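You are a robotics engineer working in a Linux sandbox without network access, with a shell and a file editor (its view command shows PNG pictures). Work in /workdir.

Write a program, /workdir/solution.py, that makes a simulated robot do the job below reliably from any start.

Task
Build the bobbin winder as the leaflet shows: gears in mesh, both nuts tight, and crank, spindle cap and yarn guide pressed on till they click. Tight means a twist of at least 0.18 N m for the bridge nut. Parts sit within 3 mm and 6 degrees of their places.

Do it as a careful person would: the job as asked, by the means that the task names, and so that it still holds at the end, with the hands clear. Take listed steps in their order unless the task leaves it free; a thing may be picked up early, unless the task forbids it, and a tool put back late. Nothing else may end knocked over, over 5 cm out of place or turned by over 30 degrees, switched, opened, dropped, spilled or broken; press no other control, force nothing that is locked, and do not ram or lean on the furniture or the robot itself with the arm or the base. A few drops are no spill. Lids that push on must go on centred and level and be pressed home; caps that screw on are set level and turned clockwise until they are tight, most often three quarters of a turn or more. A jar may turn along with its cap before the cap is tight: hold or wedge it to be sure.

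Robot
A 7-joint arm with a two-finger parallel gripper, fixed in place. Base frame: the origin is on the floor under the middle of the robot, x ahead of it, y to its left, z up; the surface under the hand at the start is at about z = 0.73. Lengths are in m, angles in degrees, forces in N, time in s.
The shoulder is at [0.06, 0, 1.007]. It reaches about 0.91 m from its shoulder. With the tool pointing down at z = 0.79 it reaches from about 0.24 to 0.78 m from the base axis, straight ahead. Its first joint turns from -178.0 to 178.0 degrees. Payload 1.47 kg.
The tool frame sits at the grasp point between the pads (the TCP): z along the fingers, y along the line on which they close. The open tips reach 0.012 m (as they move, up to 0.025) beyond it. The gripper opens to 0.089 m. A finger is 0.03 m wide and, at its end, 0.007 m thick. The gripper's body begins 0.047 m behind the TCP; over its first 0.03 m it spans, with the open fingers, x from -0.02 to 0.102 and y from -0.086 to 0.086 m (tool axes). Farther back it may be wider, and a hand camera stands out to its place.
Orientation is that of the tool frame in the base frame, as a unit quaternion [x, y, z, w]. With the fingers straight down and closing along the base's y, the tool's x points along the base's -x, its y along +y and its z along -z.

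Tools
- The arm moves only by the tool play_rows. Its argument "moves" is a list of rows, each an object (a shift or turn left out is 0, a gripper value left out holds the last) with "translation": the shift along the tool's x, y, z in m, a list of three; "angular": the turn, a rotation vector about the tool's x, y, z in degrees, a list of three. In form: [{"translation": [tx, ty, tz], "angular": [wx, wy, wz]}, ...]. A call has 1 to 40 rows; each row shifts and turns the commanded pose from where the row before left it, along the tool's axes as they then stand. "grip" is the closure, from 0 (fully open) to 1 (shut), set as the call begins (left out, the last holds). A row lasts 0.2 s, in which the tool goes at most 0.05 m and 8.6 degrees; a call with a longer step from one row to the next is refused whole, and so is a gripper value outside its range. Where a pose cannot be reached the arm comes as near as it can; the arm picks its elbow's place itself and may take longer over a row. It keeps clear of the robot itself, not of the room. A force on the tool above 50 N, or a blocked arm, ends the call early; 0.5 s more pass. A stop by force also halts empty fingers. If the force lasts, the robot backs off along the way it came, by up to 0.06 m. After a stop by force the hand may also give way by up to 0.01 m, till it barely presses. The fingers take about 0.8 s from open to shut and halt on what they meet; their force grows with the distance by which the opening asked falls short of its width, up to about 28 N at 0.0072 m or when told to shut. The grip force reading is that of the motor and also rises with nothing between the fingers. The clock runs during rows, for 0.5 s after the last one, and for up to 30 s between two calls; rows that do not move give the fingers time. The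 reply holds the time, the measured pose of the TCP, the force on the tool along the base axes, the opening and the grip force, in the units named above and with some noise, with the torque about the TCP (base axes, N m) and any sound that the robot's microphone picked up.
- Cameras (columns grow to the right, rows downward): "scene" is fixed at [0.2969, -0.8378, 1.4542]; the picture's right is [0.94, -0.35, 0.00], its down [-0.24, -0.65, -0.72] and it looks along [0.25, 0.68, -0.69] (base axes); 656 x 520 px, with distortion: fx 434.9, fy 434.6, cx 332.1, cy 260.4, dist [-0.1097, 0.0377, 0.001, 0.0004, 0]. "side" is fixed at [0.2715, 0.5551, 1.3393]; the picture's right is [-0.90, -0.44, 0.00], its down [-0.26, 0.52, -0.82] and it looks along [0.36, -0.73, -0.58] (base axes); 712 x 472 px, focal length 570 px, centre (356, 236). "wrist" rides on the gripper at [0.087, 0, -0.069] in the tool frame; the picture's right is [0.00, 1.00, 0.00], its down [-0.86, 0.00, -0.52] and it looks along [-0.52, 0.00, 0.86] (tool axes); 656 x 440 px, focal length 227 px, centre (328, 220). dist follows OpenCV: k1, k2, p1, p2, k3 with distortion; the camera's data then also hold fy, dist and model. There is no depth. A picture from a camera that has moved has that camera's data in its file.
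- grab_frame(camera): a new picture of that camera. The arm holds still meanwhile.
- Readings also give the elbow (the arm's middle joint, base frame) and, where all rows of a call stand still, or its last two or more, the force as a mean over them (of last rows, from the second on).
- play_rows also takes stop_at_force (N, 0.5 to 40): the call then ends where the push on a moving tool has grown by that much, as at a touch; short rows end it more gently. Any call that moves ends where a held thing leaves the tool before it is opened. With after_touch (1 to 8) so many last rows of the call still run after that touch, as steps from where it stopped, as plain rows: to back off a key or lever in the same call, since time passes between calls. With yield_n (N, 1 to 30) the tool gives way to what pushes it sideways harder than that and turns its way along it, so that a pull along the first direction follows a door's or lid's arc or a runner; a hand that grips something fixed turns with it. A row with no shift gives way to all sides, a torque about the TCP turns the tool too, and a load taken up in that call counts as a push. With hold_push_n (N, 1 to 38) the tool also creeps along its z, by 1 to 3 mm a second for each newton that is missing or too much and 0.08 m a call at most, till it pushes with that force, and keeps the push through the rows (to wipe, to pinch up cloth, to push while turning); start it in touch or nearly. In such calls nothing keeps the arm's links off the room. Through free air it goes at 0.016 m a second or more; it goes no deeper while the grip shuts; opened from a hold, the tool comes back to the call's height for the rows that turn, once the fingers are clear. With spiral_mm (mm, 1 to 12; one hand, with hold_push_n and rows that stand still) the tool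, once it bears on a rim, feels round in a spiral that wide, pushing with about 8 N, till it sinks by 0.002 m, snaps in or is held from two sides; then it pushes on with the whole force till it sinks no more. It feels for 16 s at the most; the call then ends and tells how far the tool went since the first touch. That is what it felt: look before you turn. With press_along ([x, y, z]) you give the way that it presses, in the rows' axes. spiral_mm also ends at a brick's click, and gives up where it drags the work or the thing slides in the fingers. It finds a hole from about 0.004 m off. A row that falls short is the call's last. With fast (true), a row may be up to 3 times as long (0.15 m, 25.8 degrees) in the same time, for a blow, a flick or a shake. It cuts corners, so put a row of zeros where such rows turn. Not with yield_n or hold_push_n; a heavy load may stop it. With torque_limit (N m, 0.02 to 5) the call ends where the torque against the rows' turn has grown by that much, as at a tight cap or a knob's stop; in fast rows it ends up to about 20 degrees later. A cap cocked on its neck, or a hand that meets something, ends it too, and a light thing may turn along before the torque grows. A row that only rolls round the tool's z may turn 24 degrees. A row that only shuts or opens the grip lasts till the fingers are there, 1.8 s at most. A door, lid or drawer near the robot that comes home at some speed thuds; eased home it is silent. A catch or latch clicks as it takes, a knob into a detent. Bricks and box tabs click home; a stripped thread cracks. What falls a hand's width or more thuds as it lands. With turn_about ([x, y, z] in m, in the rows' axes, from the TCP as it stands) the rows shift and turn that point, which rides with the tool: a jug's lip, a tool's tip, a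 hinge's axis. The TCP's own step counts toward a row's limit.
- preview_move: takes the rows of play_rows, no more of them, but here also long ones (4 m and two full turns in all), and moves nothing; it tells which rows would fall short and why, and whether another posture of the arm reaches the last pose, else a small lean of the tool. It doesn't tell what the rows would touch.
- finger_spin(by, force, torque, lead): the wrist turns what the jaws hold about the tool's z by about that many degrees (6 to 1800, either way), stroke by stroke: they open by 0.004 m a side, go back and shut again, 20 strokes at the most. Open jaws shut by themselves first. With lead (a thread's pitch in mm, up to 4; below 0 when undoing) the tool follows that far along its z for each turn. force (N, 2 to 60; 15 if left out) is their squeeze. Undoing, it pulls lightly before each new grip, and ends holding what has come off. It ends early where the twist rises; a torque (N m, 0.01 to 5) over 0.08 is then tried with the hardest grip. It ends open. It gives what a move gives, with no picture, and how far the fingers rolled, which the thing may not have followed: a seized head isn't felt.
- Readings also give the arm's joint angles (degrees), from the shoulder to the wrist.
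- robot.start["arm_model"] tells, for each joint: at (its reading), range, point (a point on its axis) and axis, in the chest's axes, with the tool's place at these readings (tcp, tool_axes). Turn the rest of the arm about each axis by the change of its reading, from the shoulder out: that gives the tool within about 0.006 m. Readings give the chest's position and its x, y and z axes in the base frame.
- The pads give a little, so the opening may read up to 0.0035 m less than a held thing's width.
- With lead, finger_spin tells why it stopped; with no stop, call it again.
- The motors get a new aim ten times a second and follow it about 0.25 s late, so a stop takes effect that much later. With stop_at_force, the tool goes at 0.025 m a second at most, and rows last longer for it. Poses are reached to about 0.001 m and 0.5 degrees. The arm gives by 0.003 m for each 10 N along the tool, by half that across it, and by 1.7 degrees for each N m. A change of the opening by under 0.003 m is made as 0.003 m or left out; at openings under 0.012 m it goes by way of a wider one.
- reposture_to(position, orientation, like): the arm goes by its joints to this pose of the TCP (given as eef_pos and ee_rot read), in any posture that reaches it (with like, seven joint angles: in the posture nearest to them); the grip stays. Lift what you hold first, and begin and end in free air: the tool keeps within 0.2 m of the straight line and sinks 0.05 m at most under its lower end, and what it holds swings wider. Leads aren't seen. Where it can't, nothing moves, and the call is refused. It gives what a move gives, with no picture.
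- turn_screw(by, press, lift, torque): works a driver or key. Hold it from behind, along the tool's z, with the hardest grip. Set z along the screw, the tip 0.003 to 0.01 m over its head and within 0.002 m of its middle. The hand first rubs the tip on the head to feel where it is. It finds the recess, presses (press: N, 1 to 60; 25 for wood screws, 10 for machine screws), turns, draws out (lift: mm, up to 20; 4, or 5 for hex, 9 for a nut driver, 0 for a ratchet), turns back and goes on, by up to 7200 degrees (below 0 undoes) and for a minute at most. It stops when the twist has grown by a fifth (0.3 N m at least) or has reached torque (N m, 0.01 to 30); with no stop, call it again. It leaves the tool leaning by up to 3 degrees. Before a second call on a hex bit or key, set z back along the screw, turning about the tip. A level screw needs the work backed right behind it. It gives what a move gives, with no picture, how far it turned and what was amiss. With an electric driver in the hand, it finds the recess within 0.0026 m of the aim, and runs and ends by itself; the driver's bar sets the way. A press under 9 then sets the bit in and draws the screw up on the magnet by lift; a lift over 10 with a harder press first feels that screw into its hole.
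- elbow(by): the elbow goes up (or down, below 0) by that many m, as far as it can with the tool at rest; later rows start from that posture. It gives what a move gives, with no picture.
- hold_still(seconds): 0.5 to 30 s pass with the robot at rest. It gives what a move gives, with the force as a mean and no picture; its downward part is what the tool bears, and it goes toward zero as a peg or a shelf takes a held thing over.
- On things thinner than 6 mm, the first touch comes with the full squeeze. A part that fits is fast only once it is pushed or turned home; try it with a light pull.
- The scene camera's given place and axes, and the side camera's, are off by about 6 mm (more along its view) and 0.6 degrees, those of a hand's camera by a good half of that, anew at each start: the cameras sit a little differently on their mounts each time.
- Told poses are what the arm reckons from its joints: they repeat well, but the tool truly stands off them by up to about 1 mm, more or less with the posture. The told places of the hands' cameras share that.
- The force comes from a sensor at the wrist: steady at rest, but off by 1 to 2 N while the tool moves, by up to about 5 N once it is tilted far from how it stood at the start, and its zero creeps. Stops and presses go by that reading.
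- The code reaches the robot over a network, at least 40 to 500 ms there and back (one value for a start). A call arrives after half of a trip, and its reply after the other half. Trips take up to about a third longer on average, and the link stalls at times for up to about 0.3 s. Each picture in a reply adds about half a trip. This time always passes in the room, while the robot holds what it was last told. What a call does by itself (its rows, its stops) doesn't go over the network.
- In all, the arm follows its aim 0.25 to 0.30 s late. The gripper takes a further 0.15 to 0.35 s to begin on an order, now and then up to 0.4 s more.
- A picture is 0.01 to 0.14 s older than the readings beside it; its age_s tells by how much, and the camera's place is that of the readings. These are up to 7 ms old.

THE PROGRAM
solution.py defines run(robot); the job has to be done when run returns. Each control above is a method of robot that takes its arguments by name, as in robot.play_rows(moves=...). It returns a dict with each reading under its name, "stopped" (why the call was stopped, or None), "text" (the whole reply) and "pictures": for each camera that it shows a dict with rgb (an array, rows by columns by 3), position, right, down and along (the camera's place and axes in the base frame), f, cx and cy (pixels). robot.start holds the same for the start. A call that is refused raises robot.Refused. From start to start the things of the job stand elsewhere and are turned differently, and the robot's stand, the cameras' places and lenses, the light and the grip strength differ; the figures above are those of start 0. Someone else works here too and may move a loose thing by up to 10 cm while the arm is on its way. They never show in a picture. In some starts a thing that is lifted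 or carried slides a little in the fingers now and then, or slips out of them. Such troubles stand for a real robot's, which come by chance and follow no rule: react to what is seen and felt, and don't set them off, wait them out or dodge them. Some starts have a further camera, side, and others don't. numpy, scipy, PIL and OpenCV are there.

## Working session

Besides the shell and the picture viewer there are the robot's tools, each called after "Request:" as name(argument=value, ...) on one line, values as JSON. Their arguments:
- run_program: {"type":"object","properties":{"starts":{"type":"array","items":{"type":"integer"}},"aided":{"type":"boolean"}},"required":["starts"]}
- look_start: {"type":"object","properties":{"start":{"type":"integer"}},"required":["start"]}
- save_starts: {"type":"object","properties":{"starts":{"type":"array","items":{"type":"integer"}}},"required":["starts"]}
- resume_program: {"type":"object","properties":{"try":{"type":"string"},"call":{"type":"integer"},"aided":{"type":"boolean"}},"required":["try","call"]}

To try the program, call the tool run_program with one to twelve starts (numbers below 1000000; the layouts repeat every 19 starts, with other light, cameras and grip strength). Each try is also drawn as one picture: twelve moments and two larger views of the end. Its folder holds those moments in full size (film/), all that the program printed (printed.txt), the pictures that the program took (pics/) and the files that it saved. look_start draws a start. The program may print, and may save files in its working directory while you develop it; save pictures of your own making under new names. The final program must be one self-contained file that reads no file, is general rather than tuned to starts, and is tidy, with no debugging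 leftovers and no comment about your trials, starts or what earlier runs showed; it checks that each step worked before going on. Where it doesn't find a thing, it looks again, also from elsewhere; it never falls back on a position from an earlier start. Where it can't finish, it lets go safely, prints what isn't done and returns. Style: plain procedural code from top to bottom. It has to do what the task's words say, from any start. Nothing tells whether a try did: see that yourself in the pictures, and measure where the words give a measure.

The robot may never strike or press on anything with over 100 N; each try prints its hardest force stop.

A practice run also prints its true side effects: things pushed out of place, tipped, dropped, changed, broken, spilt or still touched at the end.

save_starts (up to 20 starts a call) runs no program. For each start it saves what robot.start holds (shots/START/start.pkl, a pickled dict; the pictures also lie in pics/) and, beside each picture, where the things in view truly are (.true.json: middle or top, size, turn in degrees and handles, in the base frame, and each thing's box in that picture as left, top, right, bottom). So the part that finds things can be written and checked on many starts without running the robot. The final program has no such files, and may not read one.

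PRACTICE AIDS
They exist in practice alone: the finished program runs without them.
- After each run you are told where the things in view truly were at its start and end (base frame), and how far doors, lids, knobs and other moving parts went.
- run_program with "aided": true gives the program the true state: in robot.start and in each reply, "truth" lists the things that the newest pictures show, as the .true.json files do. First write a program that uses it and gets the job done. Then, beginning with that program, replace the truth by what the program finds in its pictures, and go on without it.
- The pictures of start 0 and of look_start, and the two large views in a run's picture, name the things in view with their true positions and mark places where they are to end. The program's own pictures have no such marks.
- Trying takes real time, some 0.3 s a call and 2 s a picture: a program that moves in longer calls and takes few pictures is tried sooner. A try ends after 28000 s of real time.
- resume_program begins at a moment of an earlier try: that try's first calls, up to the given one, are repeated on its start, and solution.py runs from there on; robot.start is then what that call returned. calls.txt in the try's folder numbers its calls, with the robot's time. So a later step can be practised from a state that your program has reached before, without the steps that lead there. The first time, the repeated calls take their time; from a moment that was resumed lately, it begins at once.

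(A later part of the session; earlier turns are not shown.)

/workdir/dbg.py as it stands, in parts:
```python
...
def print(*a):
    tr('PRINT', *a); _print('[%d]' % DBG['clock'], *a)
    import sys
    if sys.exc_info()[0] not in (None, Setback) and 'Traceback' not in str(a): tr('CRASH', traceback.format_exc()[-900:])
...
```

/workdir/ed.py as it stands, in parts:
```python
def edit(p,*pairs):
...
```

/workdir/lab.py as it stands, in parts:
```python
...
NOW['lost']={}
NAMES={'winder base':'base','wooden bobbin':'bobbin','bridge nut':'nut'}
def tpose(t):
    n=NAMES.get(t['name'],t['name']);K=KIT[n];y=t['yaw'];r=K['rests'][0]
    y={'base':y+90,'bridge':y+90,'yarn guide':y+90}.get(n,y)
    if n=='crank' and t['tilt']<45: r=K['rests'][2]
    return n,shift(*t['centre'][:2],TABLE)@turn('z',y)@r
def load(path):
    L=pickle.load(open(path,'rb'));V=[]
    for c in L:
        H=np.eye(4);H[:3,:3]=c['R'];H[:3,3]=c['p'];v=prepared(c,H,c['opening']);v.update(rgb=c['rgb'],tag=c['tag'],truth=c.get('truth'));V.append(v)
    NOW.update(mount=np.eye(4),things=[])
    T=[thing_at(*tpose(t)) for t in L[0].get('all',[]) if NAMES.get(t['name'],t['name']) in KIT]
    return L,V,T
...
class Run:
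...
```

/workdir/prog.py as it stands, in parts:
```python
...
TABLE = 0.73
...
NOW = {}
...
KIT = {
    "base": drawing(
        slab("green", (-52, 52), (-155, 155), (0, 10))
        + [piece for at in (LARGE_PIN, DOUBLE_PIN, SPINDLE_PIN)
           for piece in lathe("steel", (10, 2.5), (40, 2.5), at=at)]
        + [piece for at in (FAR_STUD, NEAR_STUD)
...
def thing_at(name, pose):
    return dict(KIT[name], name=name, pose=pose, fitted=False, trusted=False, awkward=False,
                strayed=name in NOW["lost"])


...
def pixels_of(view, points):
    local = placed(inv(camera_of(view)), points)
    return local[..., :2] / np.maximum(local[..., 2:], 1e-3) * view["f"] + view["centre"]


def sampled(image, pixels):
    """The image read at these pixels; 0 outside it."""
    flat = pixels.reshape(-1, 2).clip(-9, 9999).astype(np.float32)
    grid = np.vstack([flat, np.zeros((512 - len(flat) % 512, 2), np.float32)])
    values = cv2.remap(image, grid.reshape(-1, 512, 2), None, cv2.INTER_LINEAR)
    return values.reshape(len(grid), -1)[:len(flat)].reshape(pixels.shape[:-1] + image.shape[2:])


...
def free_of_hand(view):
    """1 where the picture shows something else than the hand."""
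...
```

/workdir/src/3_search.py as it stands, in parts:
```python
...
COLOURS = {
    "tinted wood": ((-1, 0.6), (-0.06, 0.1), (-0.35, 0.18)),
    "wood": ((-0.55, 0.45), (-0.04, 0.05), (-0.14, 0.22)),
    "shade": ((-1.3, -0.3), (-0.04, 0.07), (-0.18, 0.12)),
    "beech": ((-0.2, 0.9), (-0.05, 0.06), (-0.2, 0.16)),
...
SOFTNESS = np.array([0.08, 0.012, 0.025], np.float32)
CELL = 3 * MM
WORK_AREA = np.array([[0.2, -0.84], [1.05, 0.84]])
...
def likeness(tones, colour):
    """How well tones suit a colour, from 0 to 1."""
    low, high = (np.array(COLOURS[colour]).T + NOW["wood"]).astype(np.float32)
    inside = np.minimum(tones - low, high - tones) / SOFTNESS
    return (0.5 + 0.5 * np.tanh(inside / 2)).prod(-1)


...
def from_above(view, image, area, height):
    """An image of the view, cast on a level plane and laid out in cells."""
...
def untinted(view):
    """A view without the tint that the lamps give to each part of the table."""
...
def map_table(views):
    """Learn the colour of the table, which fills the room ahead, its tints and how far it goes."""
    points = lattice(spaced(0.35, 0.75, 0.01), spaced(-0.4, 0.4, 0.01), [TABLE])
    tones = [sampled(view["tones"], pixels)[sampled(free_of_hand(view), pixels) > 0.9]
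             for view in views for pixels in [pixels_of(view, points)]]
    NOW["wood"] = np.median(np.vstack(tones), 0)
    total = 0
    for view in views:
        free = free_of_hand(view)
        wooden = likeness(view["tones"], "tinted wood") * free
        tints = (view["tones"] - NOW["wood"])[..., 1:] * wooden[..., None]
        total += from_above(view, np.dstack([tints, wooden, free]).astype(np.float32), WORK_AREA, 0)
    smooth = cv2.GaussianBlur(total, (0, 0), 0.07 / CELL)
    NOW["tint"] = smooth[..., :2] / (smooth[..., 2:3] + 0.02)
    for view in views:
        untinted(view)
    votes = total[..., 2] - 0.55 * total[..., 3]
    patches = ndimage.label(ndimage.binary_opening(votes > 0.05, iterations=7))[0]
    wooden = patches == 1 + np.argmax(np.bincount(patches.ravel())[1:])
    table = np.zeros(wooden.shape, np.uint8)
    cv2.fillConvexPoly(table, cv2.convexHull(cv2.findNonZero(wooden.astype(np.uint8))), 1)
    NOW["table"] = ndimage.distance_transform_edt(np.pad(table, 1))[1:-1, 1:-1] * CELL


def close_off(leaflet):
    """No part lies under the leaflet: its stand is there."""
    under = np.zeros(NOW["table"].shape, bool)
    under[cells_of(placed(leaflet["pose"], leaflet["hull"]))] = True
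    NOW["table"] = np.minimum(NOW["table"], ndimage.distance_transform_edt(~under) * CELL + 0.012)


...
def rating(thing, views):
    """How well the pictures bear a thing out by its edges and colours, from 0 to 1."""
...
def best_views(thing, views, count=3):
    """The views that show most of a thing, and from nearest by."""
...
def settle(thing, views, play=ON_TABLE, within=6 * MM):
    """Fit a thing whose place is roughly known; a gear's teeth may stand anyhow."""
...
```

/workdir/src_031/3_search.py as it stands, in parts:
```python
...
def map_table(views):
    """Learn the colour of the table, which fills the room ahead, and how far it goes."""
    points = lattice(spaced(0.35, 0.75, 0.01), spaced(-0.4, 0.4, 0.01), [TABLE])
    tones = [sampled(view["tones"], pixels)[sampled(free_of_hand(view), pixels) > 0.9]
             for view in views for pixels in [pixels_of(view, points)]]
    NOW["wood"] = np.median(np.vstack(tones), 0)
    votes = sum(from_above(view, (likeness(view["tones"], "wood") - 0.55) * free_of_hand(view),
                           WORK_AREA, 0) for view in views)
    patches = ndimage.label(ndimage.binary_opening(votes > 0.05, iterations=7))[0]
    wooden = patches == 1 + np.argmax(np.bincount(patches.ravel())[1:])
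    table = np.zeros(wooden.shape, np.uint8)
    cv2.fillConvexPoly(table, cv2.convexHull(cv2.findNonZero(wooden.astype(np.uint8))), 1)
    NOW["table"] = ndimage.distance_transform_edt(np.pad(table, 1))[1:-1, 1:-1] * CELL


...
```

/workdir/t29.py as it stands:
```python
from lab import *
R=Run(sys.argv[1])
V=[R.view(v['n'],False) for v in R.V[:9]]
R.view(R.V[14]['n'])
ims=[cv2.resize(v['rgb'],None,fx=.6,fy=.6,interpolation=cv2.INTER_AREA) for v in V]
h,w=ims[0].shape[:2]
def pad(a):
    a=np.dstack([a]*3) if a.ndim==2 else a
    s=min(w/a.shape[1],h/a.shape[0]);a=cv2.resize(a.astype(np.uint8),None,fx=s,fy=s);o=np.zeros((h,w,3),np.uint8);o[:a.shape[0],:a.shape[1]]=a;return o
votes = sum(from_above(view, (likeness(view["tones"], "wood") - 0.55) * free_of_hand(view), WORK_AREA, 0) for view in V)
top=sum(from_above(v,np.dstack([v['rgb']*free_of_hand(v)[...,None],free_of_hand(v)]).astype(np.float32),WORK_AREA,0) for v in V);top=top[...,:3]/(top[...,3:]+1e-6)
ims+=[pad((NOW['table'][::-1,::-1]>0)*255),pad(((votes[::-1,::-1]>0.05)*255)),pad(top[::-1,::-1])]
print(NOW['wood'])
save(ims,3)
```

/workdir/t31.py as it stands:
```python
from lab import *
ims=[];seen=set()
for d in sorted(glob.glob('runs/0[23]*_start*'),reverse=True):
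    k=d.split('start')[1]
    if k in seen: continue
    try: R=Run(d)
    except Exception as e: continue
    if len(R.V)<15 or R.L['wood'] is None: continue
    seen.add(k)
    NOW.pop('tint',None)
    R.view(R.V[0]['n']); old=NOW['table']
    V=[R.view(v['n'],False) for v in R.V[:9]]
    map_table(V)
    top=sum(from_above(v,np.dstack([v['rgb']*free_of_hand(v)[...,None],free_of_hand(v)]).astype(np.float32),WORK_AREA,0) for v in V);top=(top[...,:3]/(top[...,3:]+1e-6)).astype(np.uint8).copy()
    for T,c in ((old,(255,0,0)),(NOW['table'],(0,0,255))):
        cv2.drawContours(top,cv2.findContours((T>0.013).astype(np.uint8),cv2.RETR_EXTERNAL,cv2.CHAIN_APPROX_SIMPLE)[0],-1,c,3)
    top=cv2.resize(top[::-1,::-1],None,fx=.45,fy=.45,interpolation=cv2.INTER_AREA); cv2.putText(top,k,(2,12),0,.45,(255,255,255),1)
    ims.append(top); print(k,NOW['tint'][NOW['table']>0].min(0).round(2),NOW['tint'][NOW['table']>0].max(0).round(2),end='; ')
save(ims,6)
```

View /workdir/v/a.png

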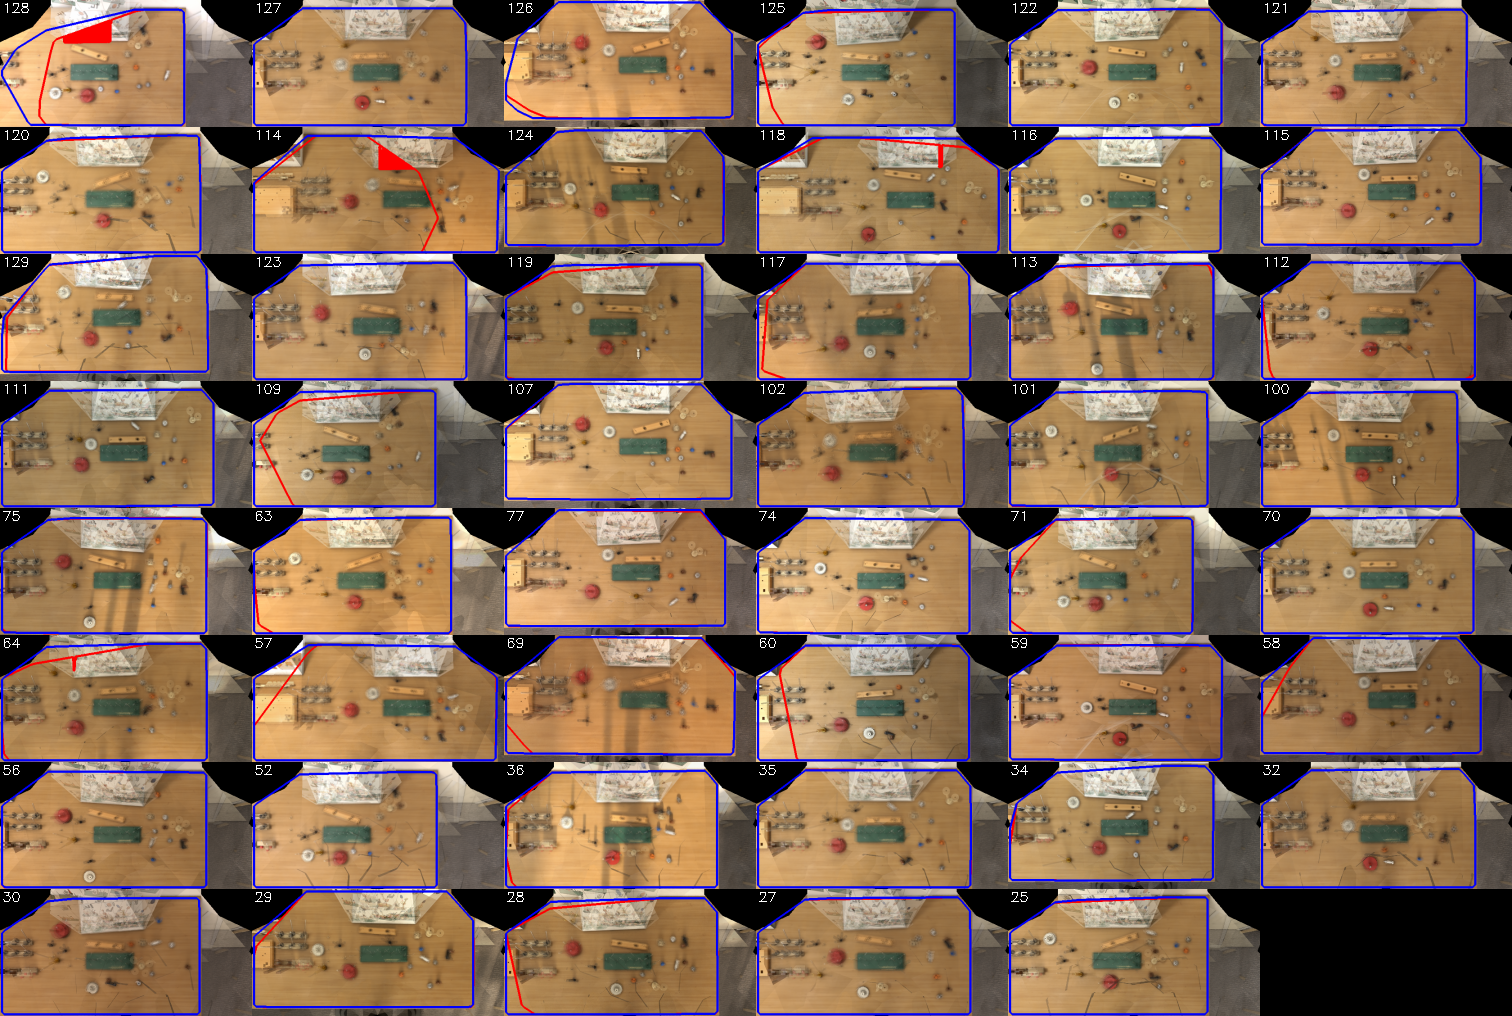

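```bash
cd /workdir && export OMP_NUM_THREADS=1 OPENBLAS_NUM_THREADS=1 && python - <<'E'
from ed import edit
edit('src/3_search.py', '((-1, 0.6), (-0.06, 0.1), (-0.35, 0.18))', '((-1, 0.9), (-0.06, 0.1), (-0.35, 0.2))',
('    total = 0\n', 'def close_off'), '''    total = 0
    for view in views:
        free = free_of_hand(view)
        alike = likeness(view["tones"], "tinted wood") * free
        tints = (view["tones"] - NOW["wood"])[..., 1:] * alike[..., None]
        total += from_above(view, np.dstack([tints, alike, free]).astype(np.float32), WORK_AREA, 0)
    votes = total[..., 2] - 0.55 * total[..., 3]
    patches = ndimage.label(ndimage.binary_opening(votes > 0.05, iterations=7))[0]
    wooden = patches == 1 + np.argmax(np.bincount(patches.ravel())[1:])
    table = np.zeros(wooden.shape, np.uint8)
    cv2.fillConvexPoly(table, cv2.convexHull(cv2.findNonZero(wooden.astype(np.uint8))), 1)
    NOW["table"] = ndimage.distance_transform_edt(np.pad(table, 1))[1:-1, 1:-1] * CELL
    smooth = cv2.GaussianBlur(total * wooden[..., None], (0, 0), 0.07 / CELL)
    NOW["tint"] = smooth[..., :2] / (smooth[..., 2:3] + 0.02)
    for view in views:
        untinted(view)


''')
E
python t31.py | cut -c1-700; cat t12.py; cat t13.py; cat t26.py
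```

```text
128 [-0.02 -0.01] [0.01 0.06]; 127 [-0.01 -0.03] [0.02 0.06]; 126 [-0.02 -0.05] [0.02 0.06]; 125 [-0.02 -0.03] [0.02 0.1 ]; 122 [-0.01 -0.05] [0.02 0.08]; 121 [-0.01 -0.03] [0.02 0.06]; 120 [-0.01 -0.02] [0.02 0.07]; 114 [-0.02 -0.13] [0.05 0.05]; 124 [-0.02 -0.04] [0.02 0.05]; 118 [-0.02 -0.04] [0.02 0.05]; 116 [-0.02 -0.05] [0.02 0.03]; 115 [-0.01 -0.04] [0.02 0.05]; 129 [-0.01 -0.04] [0.02 0.03]; 123 [-0.02 -0.09] [0.02 0.07]; 119 [-0.02 -0.02] [0.02 0.04]; 117 [-0.01 -0.05] [0.02 0.06]; 113 [-0.02 -0.04] [0.02 0.07]; 112 [-0.02 -0.03] [0.02 0.08]; 111 [-0.01 -0.06] [0.02 0.05]; 109 [-0.02 -0.01] [0.01 0.08]; 107 [-0.01 -0.04] [0.02 0.05]; 102 [-0.01 -0.03] [0.02 0.05]; 101 [-0.01 -0.02] 
# offline search regression: python t12.py k n [names]
from lab import *
runs=sorted(d for p in('019_','024_','025_') for d in glob.glob('runs/'+p+'*') if os.path.exists(d+'/log.pkl'))
k,n=int(sys.argv[1]),int(sys.argv[2]);only=sys.argv[3].split(',') if len(sys.argv)>3 else None
_r=rating;CAND=[]
_settle=settle
def settle(t,v,*a,**kw):
    _settle(t,v,*a,**kw);S=[edge_support(t,x) for x in v];CAND.append((t,_r(t,v),np.average([s[0] for s in S],weights=[s[1]+1e-9 for s in S]) if S else 0))
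import lab;lab.settle=settle;out=[]
for d in runs[k::n]:
    R=Run(d);ns=sorted(R.byn);V=[R.view(x) for x in ns[:13]];R.view(ns[13])
    NOW['things']=[t for t in NOW['things'] if t['name'] in('base',)];map_table(V[:9])
    T=[t for v in V for t in v['truth']];line_=[]
    for name in missing():
        if only and name not in only+['leaflet']: continue
        CAND.clear();t=search(name,V,rests=KIT[name]['rests'][:2 if name=='crank' else 1])
        if name=='leaflet':
            if t: NOW['things'].append(t);close_off(t)
            line_.append('leaflet %.2f'%t['rating'] if t else 'NO LEAFLET');continue
        err=lambda t:min([norm(middle_of(t)-x['centre']) for x in T if NAMES.get(x['name'],x['name'])==name]+[9])
        for c,r,s in CAND: out.append((d[5:],name,err(c),r,s,t is not None and c['pose'] is t['pose']))
        if t: NOW['things'].append(t)
        if not t or err(t)>.005: line_.append('%s %s'%(name,t and '%.2f/%.0fmm'%(t['rating'],err(t)*1e3)))
    print(d[5:],line_,flush=True)
pickle.dump(out,open('v/cand%d.pkl'%k,'wb'))
import pickle,numpy as np
C=pickle.load(open('v/cand0.pkl','rb'))+pickle.load(open('v/cand1.pkl','rb'))
for n in dict.fromkeys(c[1] for c in C):
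    M=[]
    for r in dict.fromkeys(c[0] for c in C):
        T=[c[3] for c in C if c[0]==r and c[1]==n and c[2]<.005 and c[5]];F=[c for c in C if c[0]==r and c[1]==n and c[2]>.005]
        if T and F: f=max(F,key=lambda c:c[3]);M.append((round(float(min(T)-f[3]),2),r[-2:],round(float(min(T)),2),int(f[2]*1e3)))
    print('%-15s'%n,sorted(M)[:5])
# planning regression on recorded first surveys (with clutter): python t26.py k n [layouts]
from t15 import *
import lab
def hd(h): return '%d/%d' % (heading(h[:, 0]), round(angle_between(h[:3, 2], -UP) * np.sign(h[2, 0] + 1e-9)))
best={}
for d in sorted(glob.glob('runs/02[4-9]_*')+glob.glob('runs/03*')):
    if os.path.exists(d+'/log.pkl') and 'CHOOSE_PART' in open(d+'/trace.txt').read() and not d.startswith('runs/029'): best[int(d.split('start')[1])%19]=d
def stock(): raise Setback('stock')
def pc(t): raise Setback('push')
lab.take_stock=stock;lab.push_clear=pc
for s in ([int(x) for x in sys.argv[3:]] or range(19))[int(sys.argv[1])::int(sys.argv[2])]:
    if s not in best: print(s,'none');continue
    R=Run(best[s]);V=[R.view(e['n']) for e in R.V[:13]];R.view(R.V[13]['n']);NOW['table']=R.L['table'];map_clutter(V);NOW['in doubt']=False;out=[];t0=time.time()
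    for t in NOW['things']: t['fitted']=t['name'] in('base','leaflet')
    for step in STEPS:
        try:
            for hop in range(5):
                t,g=choose_part(step)
                if 'down' not in g: break
                out.append('%s%s:%d@%s>%s'%(t['name'][:5],'!'*t['awkward'],g['width']*1e3,hd(g['twin']@g['tool']),hd(g['down']@g['tool'])));t['pose']=g['down'];t['awkward']=False
            if step['name'] in('yarn guide',): out.append('%s@%s'%(t['name'][:4],hd(g['twin']@g['tool'])))
            gather_obstacles(t);w=way_in(step,g['tool'],g['width']);c=min(hand_clearance(shift(z=r)@w['hand'],g['width']+RELEASE_ROOM) for r in (0,.01,.02,.04))
            if c<.0045: out.append('[%s %.1f]'%(t['name'],c*1e3))
            t.update(pose=place_of(step),fitted=True)
        except Setback as e: out.append('!!%s %s'%(step['name'],e))
    print(s,*out,'%.0fs'%(time.time()-t0),flush=True)
```

View /workdir/v/a.png

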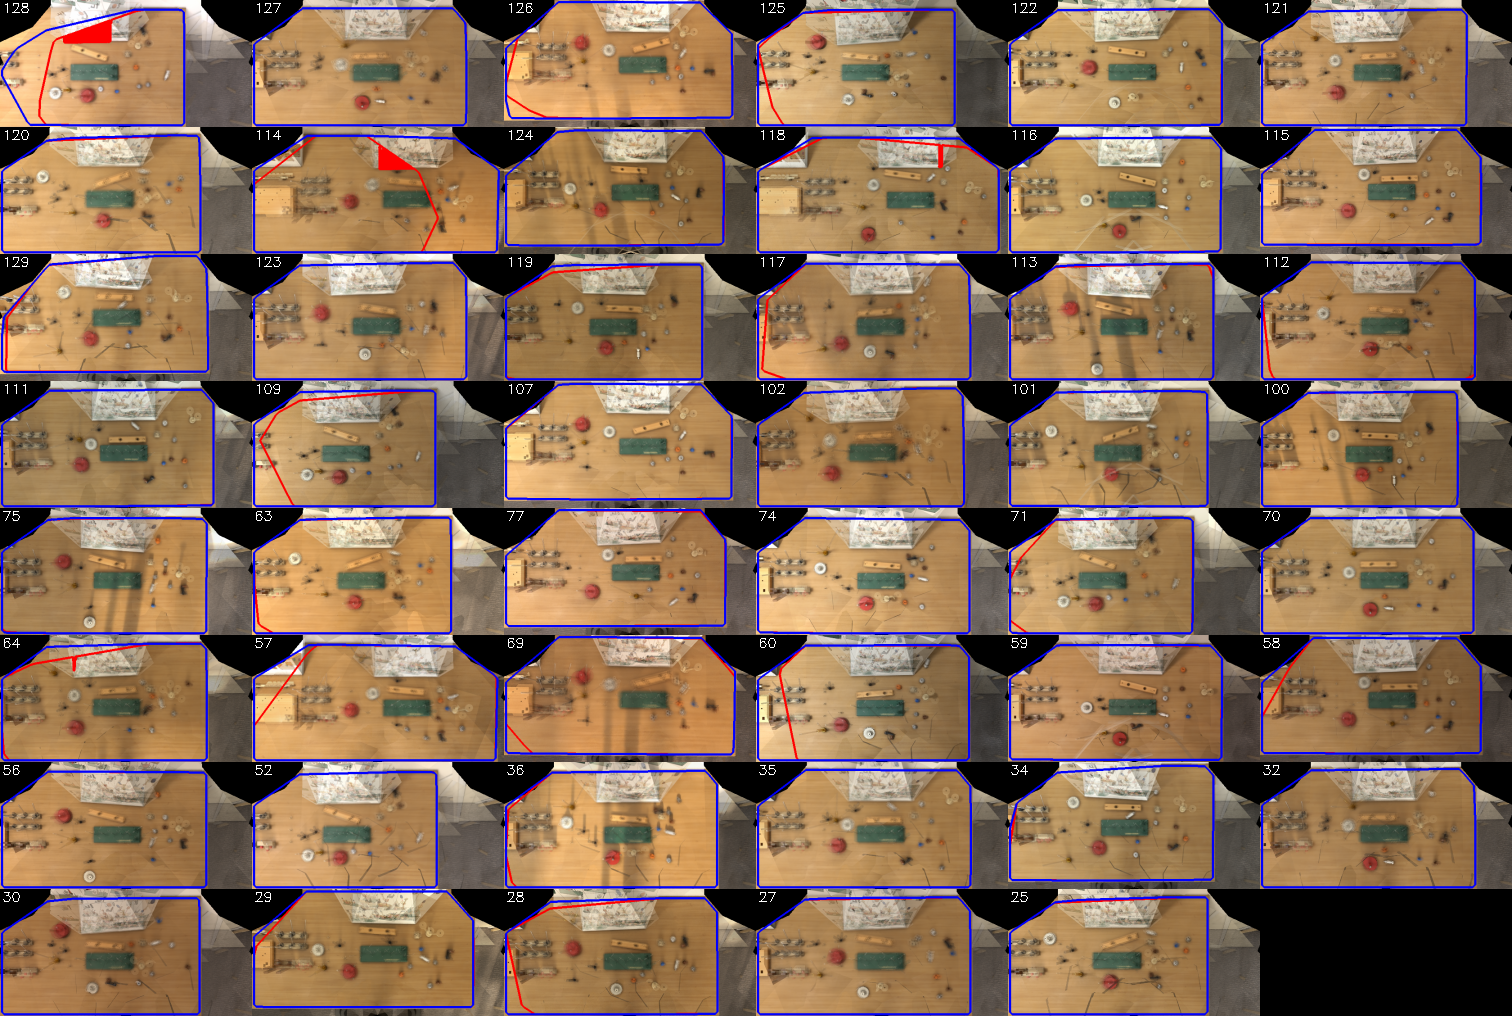

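```bash
cd /workdir && export OMP_NUM_THREADS=1 OPENBLAS_NUM_THREADS=1 && python t29.py 033_start128 && python - <<'E'
from lab import *
R=Run('033_start128');V=[R.view(v['n']) for v in R.V[:9]];NOW['things']=[]
for p in ((.3,.7),(.25,.6),(.35,.8),(.8,.6),(.7,.7),(.4,.4)):
    print(p,[ (k,(sampled(v['tones'],px)[0]-NOW['wood']).round(2).tolist(),v['rgb'][int(px[0,1]),int(px[0,0])].tolist()) for k,v in enumerate(V) for px in [pixels_of(v,np.array([[*p,TABLE]]))] if sampled(free_of_hand(v),px)[0]>.9])
E
```

```text
[ 4.9647  0.1158 -0.3708]
(0.3, 0.7) [(0, [0.4099999964237213, -0.10999999940395355, 0.05999999865889549], [254, 220, 159]), (8, [0.3199999928474426, -0.019999999552965164, 0.019999999552965164], [254, 196, 136])]
(0.25, 0.6) [(0, [0.4000000059604645, -0.07999999821186066, 0.07000000029802322], [255, 216, 157]), (7, [0.3400000035762787, -0.03999999910593033, 0.029999999329447746], [255, 205, 145]), (8, [0.3199999928474426, -0.0, 0.05999999865889549], [251, 195, 141])]
(0.35, 0.8) [(8, [0.3400000035762787, -0.019999999552965164, 0.03999999910593033], [254, 199, 140])]
(0.8, 0.6) [(7, [0.3499999940395355, -0.07000000029802322, 0.0], [255, 208, 141]), (8, [0.2199999988079071, -0.019999999552965164, -0.019999999552965164], [235, 180, 119])]
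(0.7, 0.7) [(7, [0.20000000298023224, 0.0, 0.009999999776482582], [228, 172, 118]), (8, [0.07999999821186066, -0.0, -0.009999999776482582], [205, 153, 102])]
(0.4, 0.4) [(0, [0.28999999165534973, -0.009999999776482582, 0.03999999910593033], [245, 192, 134]), (1, [0.3400000035762787, -0.009999999776482582, 0.09000000357627869], [251, 199, 148]), (2, [0.23000000417232513, -0.009999999776482582, 0.07000000029802322], [226, 178, 130]), (8, [0.18000000715255737, -0.009999999776482582, 0.009999999776482582], [220, 168, 114])]
```

View /workdir/v/a.png

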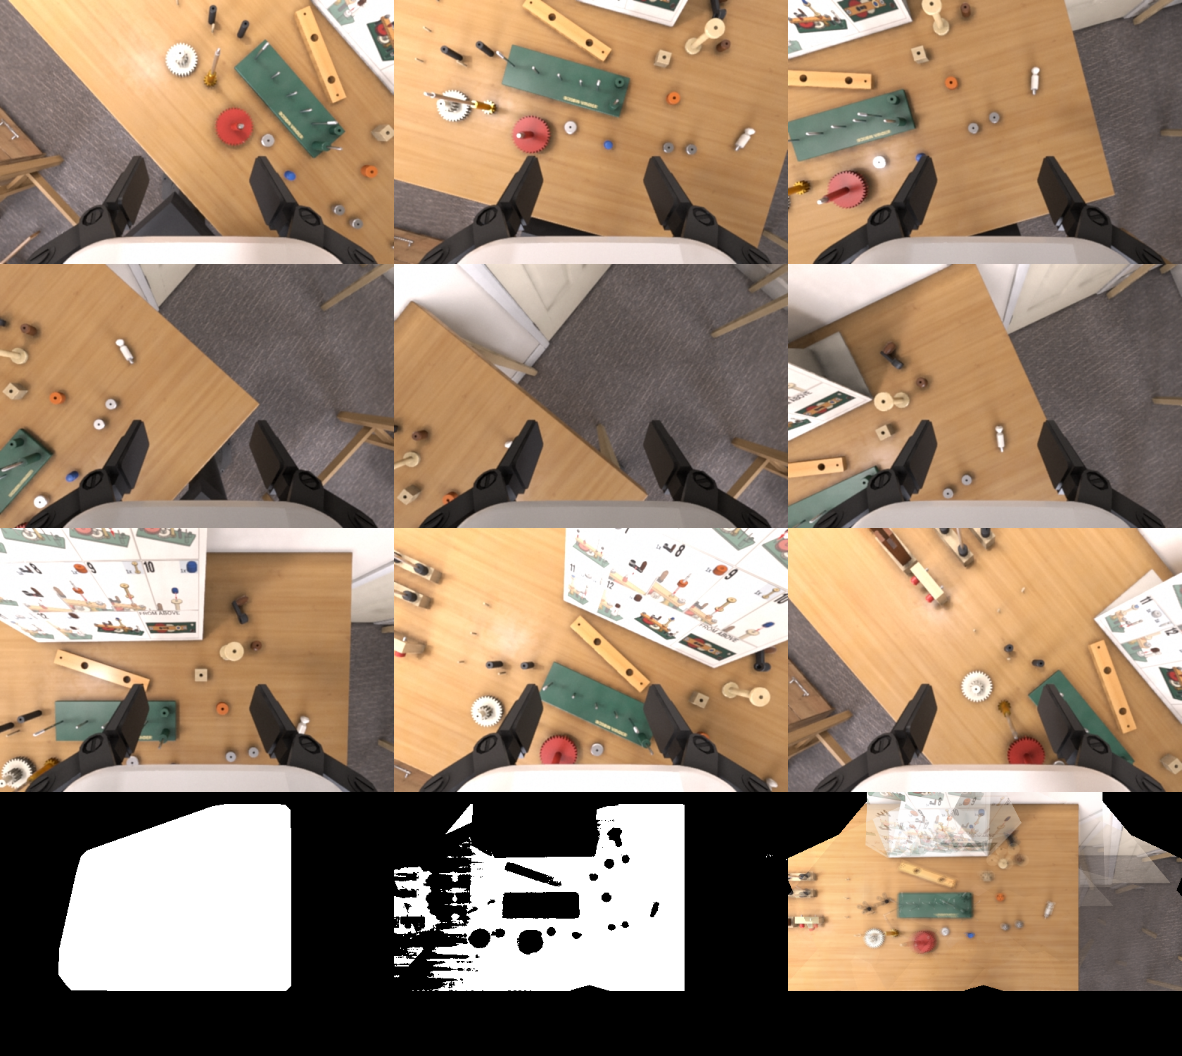

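```bash
cd /workdir && export OMP_NUM_THREADS=1 OPENBLAS_NUM_THREADS=1 && python - <<'E'
from ed import edit
edit('src/3_search.py', '((-1, 0.9), (-0.06, 0.1), (-0.35, 0.2))', '((-1, 0.9), (-0.14, 0.1), (-0.35, 0.19))')
E
python t31.py > /dev/null; cat > t32.py <<'E'
# ratings of truly placed parts with and without the tint correction
from lab import *
seen=set();rows=[]
runs=[]
for d in sorted(glob.glob('runs/0[23]*_start*'),reverse=True):
    k=d.split('start')[1]
    if k not in seen and os.path.exists(d+'/log.pkl'):
        try: R=Run(d)
        except Exception: continue
        if len(R.V)>=15 and R.L['wood'] is not None: seen.add(k);runs.append(d)
for d in runs[int(sys.argv[1])::2]:
    R=Run(d);NOW.pop('tint',None)
    A=[R.view(v['n'],False) for v in R.V[:13]];B=[R.view(v['n'],False) for v in R.V[:13]];R.view(R.V[13]['n'])
    map_table(B[:9]);[untinted(v) for v in B[9:]]
    T={}
    for v in A:
        for t in v['truth']:
            if NAMES.get(t['name'],t['name']) in KIT and t['name']!='winder base': T[tuple(np.round(t['centre'],2))]=t
    NOW['things']=[t for t in NOW['things'] if t['name'] in('base','leaflet')]+[thing_at(*tpose(t)) for t in T.values()]
    for t in NOW['things'][2:]:
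        S=best_views(t,A);ix=[[x is s for x in A].index(True) for s in S]
        if not S: continue
        settle(t,S)
        rows.append((d[-3:],t['name'],rating(t,S),rating(t,[B[i] for i in ix])))
pickle.dump(rows,open('v/r%s.pkl'%sys.argv[1],'wb'))
E
python t32.py 0 & python t32.py 1; wait; python - <<'E'
import pickle,numpy as np
R=pickle.load(open('v/r0.pkl','rb'))+pickle.load(open('v/r1.pkl','rb'))
for n in dict.fromkeys(r[1] for r in R):
    A=np.array([r[2:] for r in R if r[1]==n]);K=[r[0] for r in R if r[1]==n];o=np.argsort(A.min(1))[:4]
    print('%-15s'%n,A.mean(0).round(3),[(K[i],*A[i].round(2).tolist()) for i in o])
E
```

```text
spindle gear    [0.569 0.566] [('114', 0.5, 0.5), ('t35', 0.51, 0.5), ('117', 0.5, 0.51), ('120', 0.51, 0.51)]
double gear     [0.626 0.615] [('128', 0.53, 0.52), ('t36', 0.53, 0.54), ('t63', 0.56, 0.56), ('t52', 0.62, 0.57)]
large gear      [0.638 0.638] [('t60', 0.54, 0.54), ('t57', 0.58, 0.58), ('113', 0.59, 0.59), ('t35', 0.59, 0.59)]
spacer          [0.77  0.752] [('125', 0.61, 0.52), ('125', 0.63, 0.57), ('112', 0.64, 0.58), ('122', 0.68, 0.62)]
bridge          [0.854 0.849] [('128', 0.49, 0.54), ('t36', 0.76, 0.74), ('t69', 0.83, 0.8), ('120', 0.81, 0.8)]
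drive collar    [0.803 0.799] [('t75', 0.72, 0.72), ('t59', 0.74, 0.74), ('t58', 0.75, 0.75), ('t35', 0.76, 0.75)]
bobbin          [0.763 0.763] [('114', 0.62, 0.69), ('t69', 0.66, 0.65), ('t75', 0.69, 0.67), ('t35', 0.71, 0.7)]
tension disc    [0.752 0.757] [('114', 0.63, 0.69), ('t36', 0.67, 0.69), ('126', 0.69, 0.69), ('t57', 0.69, 0.69)]
tension weight  [0.687 0.685] [('t75', 0.53, 0.53), ('119', 0.59, 0.59), ('t69', 0.59, 0.6), ('t64', 0.64, 0.64)]
nut             [0.746 0.75 ] [('118', 0.62, 0.64), ('t60', 0.63, 0.64), ('117', 0.65, 0.66), ('126', 0.67, 0.68)]
crank           [0.591 0.589] [('113', 0.53, 0.54), ('t28', 0.54, 0.53), ('117', 0.54, 0.54), ('t35', 0.54, 0.54)]
spindle cap     [0.722 0.723] [('t52', 0.67, 0.66), ('128', 0.67, 0.67), ('t57', 0.69, 0.69), ('125', 0.69, 0.69)]
yarn guide      [0.642 0.644] [('t36', 0.47, 0.44), ('t59', 0.46, 0.46), ('118', 0.47, 0.47), ('t60', 0.47, 0.48)]
```

View /workdir/v/a.png

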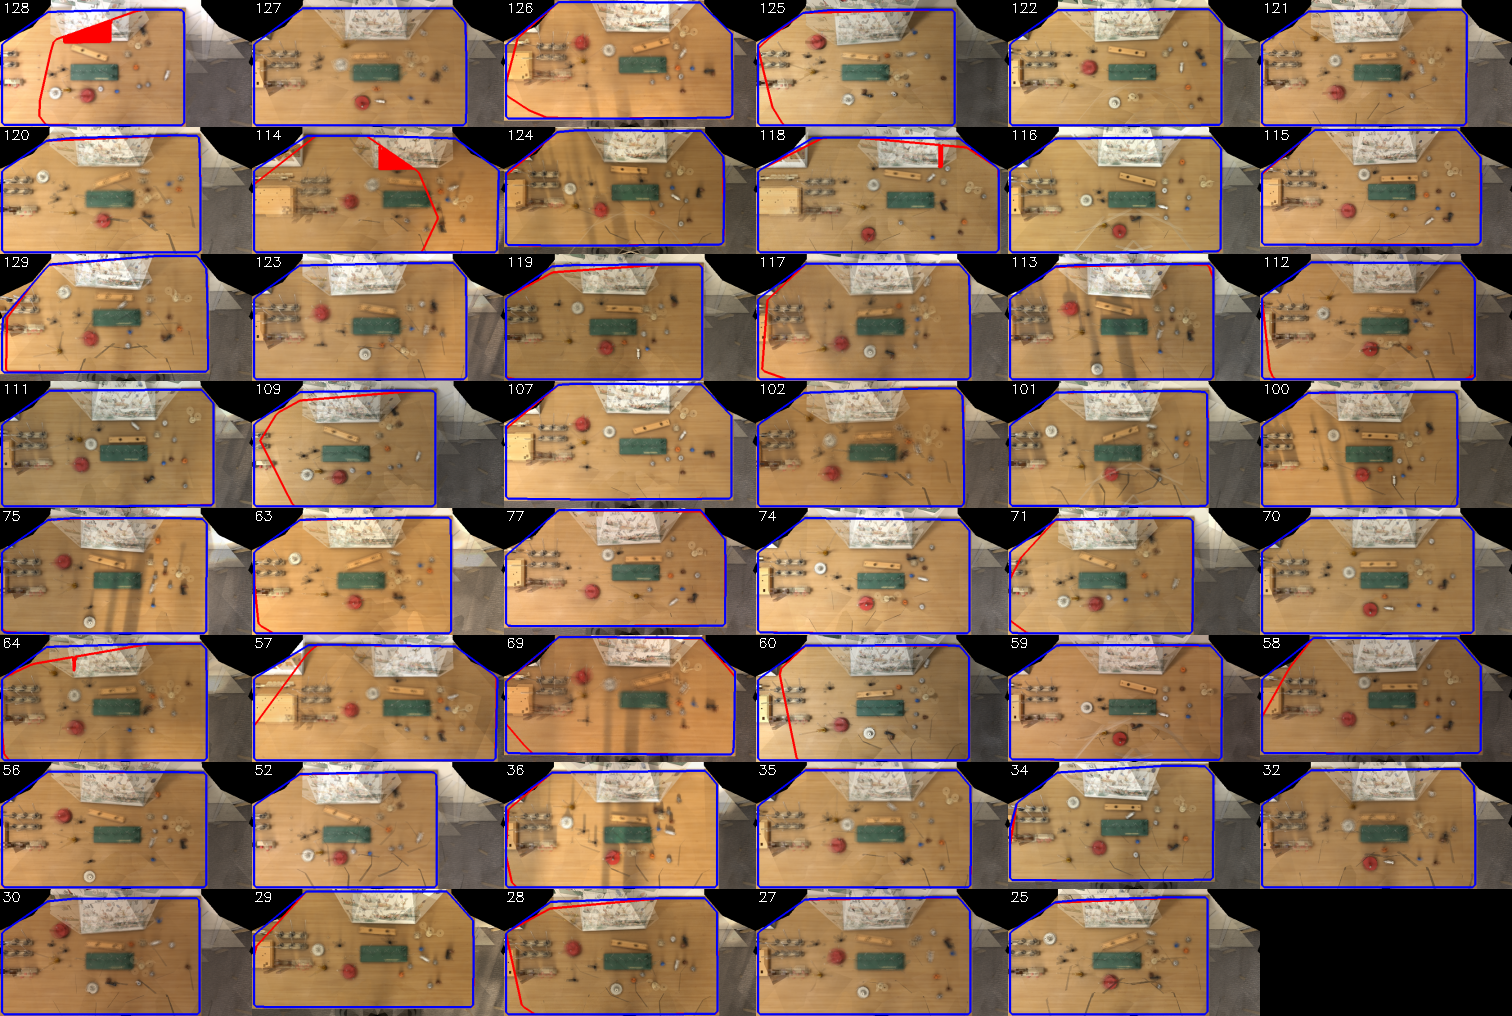

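```bash
cd /workdir && export OMP_NUM_THREADS=1 OPENBLAS_NUM_THREADS=1 && cp src_031/3_search.py src/3_search.py && cp src_031/4_motion.py src/4_motion.py && python - <<'E'
from ed import edit
edit('src/3_search.py', '''    "wood": ((-0.55, 0.45), (-0.04, 0.05), (-0.14, 0.22)),
''', '''    "wood": ((-0.55, 0.55), (-0.04, 0.06), (-0.19, 0.22)),
    "wood in any light": ((-1, 0.9), (-0.08, 0.1), (-0.35, 0.19)),
''', '''    inside = np.minimum(tones - low, high - tones) / SOFTNESS
''', '''    above = tones - low
    # Where the picture's red is burnt out, a thing may be redder than it looks.
    above[..., 1] += 0.07 * (tones @ np.float32([1, 0.667, -0.613]) > np.log(258))
    inside = np.minimum(above, high - tones) / SOFTNESS
''', '''    votes = sum(from_above(view, (likeness(view["tones"], "wood") - 0.55) * free_of_hand(view),
                           WORK_AREA, 0) for view in views)
''', '''    votes = sum(from_above(view, (likeness(view["tones"], "wood in any light") - 0.55)
                           * free_of_hand(view), WORK_AREA, 0) for view in views)
''')
E
sed -i 's/print(k,NOW.*$/print(k,(NOW["table"]>0).mean().round(2),end="; ")/' t31.py; python t31.py; sed -i 's/;\[untinted(v) for v in B\[9:\]\]//' t32.py; cp v/r0.pkl v/o0.pkl; cp v/r1.pkl v/o1.pkl
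python t32.py 0 & python t32.py 1; wait; python - <<'E'
import pickle,numpy as np
R=pickle.load(open('v/r0.pkl','rb'))+pickle.load(open('v/r1.pkl','rb'));O=pickle.load(open('v/o0.pkl','rb'))+pickle.load(open('v/o1.pkl','rb'))
R=[(r[0],r[1],o[2],r[2]) for r,o in zip(R,O)]
for n in dict.fromkeys(r[1] for r in R):
    A=np.array([r[2:] for r in R if r[1]==n]);K=[r[0] for r in R if r[1]==n];o=np.argsort(A.min(1))[:4]
    print('%-15s'%n,A.mean(0).round(3),[(K[i],*A[i].round(2).tolist()) for i in o])
E
```

```text
128 0.66; 127 0.78; 126 0.81; 125 0.72; 122 0.77; 121 0.75; 120 0.72; 114 0.87; 124 0.77; 118 0.85; 116 0.76; 115 0.78; 129 0.71; 123 0.77; 119 0.71; 117 0.77; 113 0.74; 112 0.78; 111 0.78; 109 0.66; 107 0.8; 102 0.76; 101 0.72; 100 0.71; 75 0.75; 63 0.72; 77 0.78; 74 0.77; 71 0.67; 70 0.77; 64 0.75; 57 0.86; 69 0.82; 60 0.77; 59 0.77; 58 0.78; 56 0.75; 52 0.66; 36 0.77; 35 0.79; 34 0.71; 32 0.79; 30 0.72; 29 0.78; 28 0.77; 27 0.78; 25 0.72; spindle gear    [0.569 0.569] [('114', 0.5, 0.5), ('117', 0.5, 0.5), ('t35', 0.51, 0.51), ('120', 0.51, 0.51)]
double gear     [0.626 0.629] [('128', 0.53, 0.56), ('t36', 0.53, 0.55), ('t63', 0.56, 0.64), ('t57', 0.57, 0.57)]
large gear      [0.638 0.638] [('t60', 0.54, 0.54), ('t57', 0.58, 0.58), ('113', 0.59, 0.59), ('t35', 0.59, 0.59)]
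spacer          [0.77 0.77] [('125', 0.61, 0.61), ('125', 0.63, 0.63), ('112', 0.64, 0.64), ('t74', 0.66, 0.66)]
bridge          [0.854 0.861] [('128', 0.49, 0.8), ('t36', 0.76, 0.77), ('120', 0.81, 0.82), ('t70', 0.82, 0.82)]
drive collar    [0.803 0.803] [('t75', 0.72, 0.72), ('t59', 0.74, 0.74), ('t58', 0.75, 0.75), ('t35', 0.76, 0.76)]
bobbin          [0.763 0.765] [('114', 0.62, 0.62), ('t69', 0.66, 0.67), ('t75', 0.69, 0.7), ('t35', 0.71, 0.71)]
tension disc    [0.752 0.752] [('114', 0.63, 0.63), ('t36', 0.67, 0.67), ('126', 0.69, 0.69), ('t57', 0.69, 0.69)]
tension weight  [0.687 0.687] [('t75', 0.53, 0.53), ('t69', 0.59, 0.59), ('119', 0.59, 0.59), ('t64', 0.64, 0.64)]
nut             [0.746 0.746] [('118', 0.62, 0.62), ('t60', 0.63, 0.63), ('117', 0.65, 0.65), ('126', 0.67, 0.67)]
crank           [0.591 0.591] [('113', 0.53, 0.53), ('t28', 0.54, 0.54), ('t35', 0.54, 0.54), ('117', 0.54, 0.54)]
spindle cap     [0.722 0.722] [('t52', 0.67, 0.67), ('128', 0.67, 0.67), ('t57', 0.69, 0.69), ('125', 0.69, 0.69)]
yarn guide      [0.642 0.643] [('t59', 0.46, 0.46), ('118', 0.47, 0.47), ('t60', 0.47, 0.47), ('117', 0.47, 0.47)]
```

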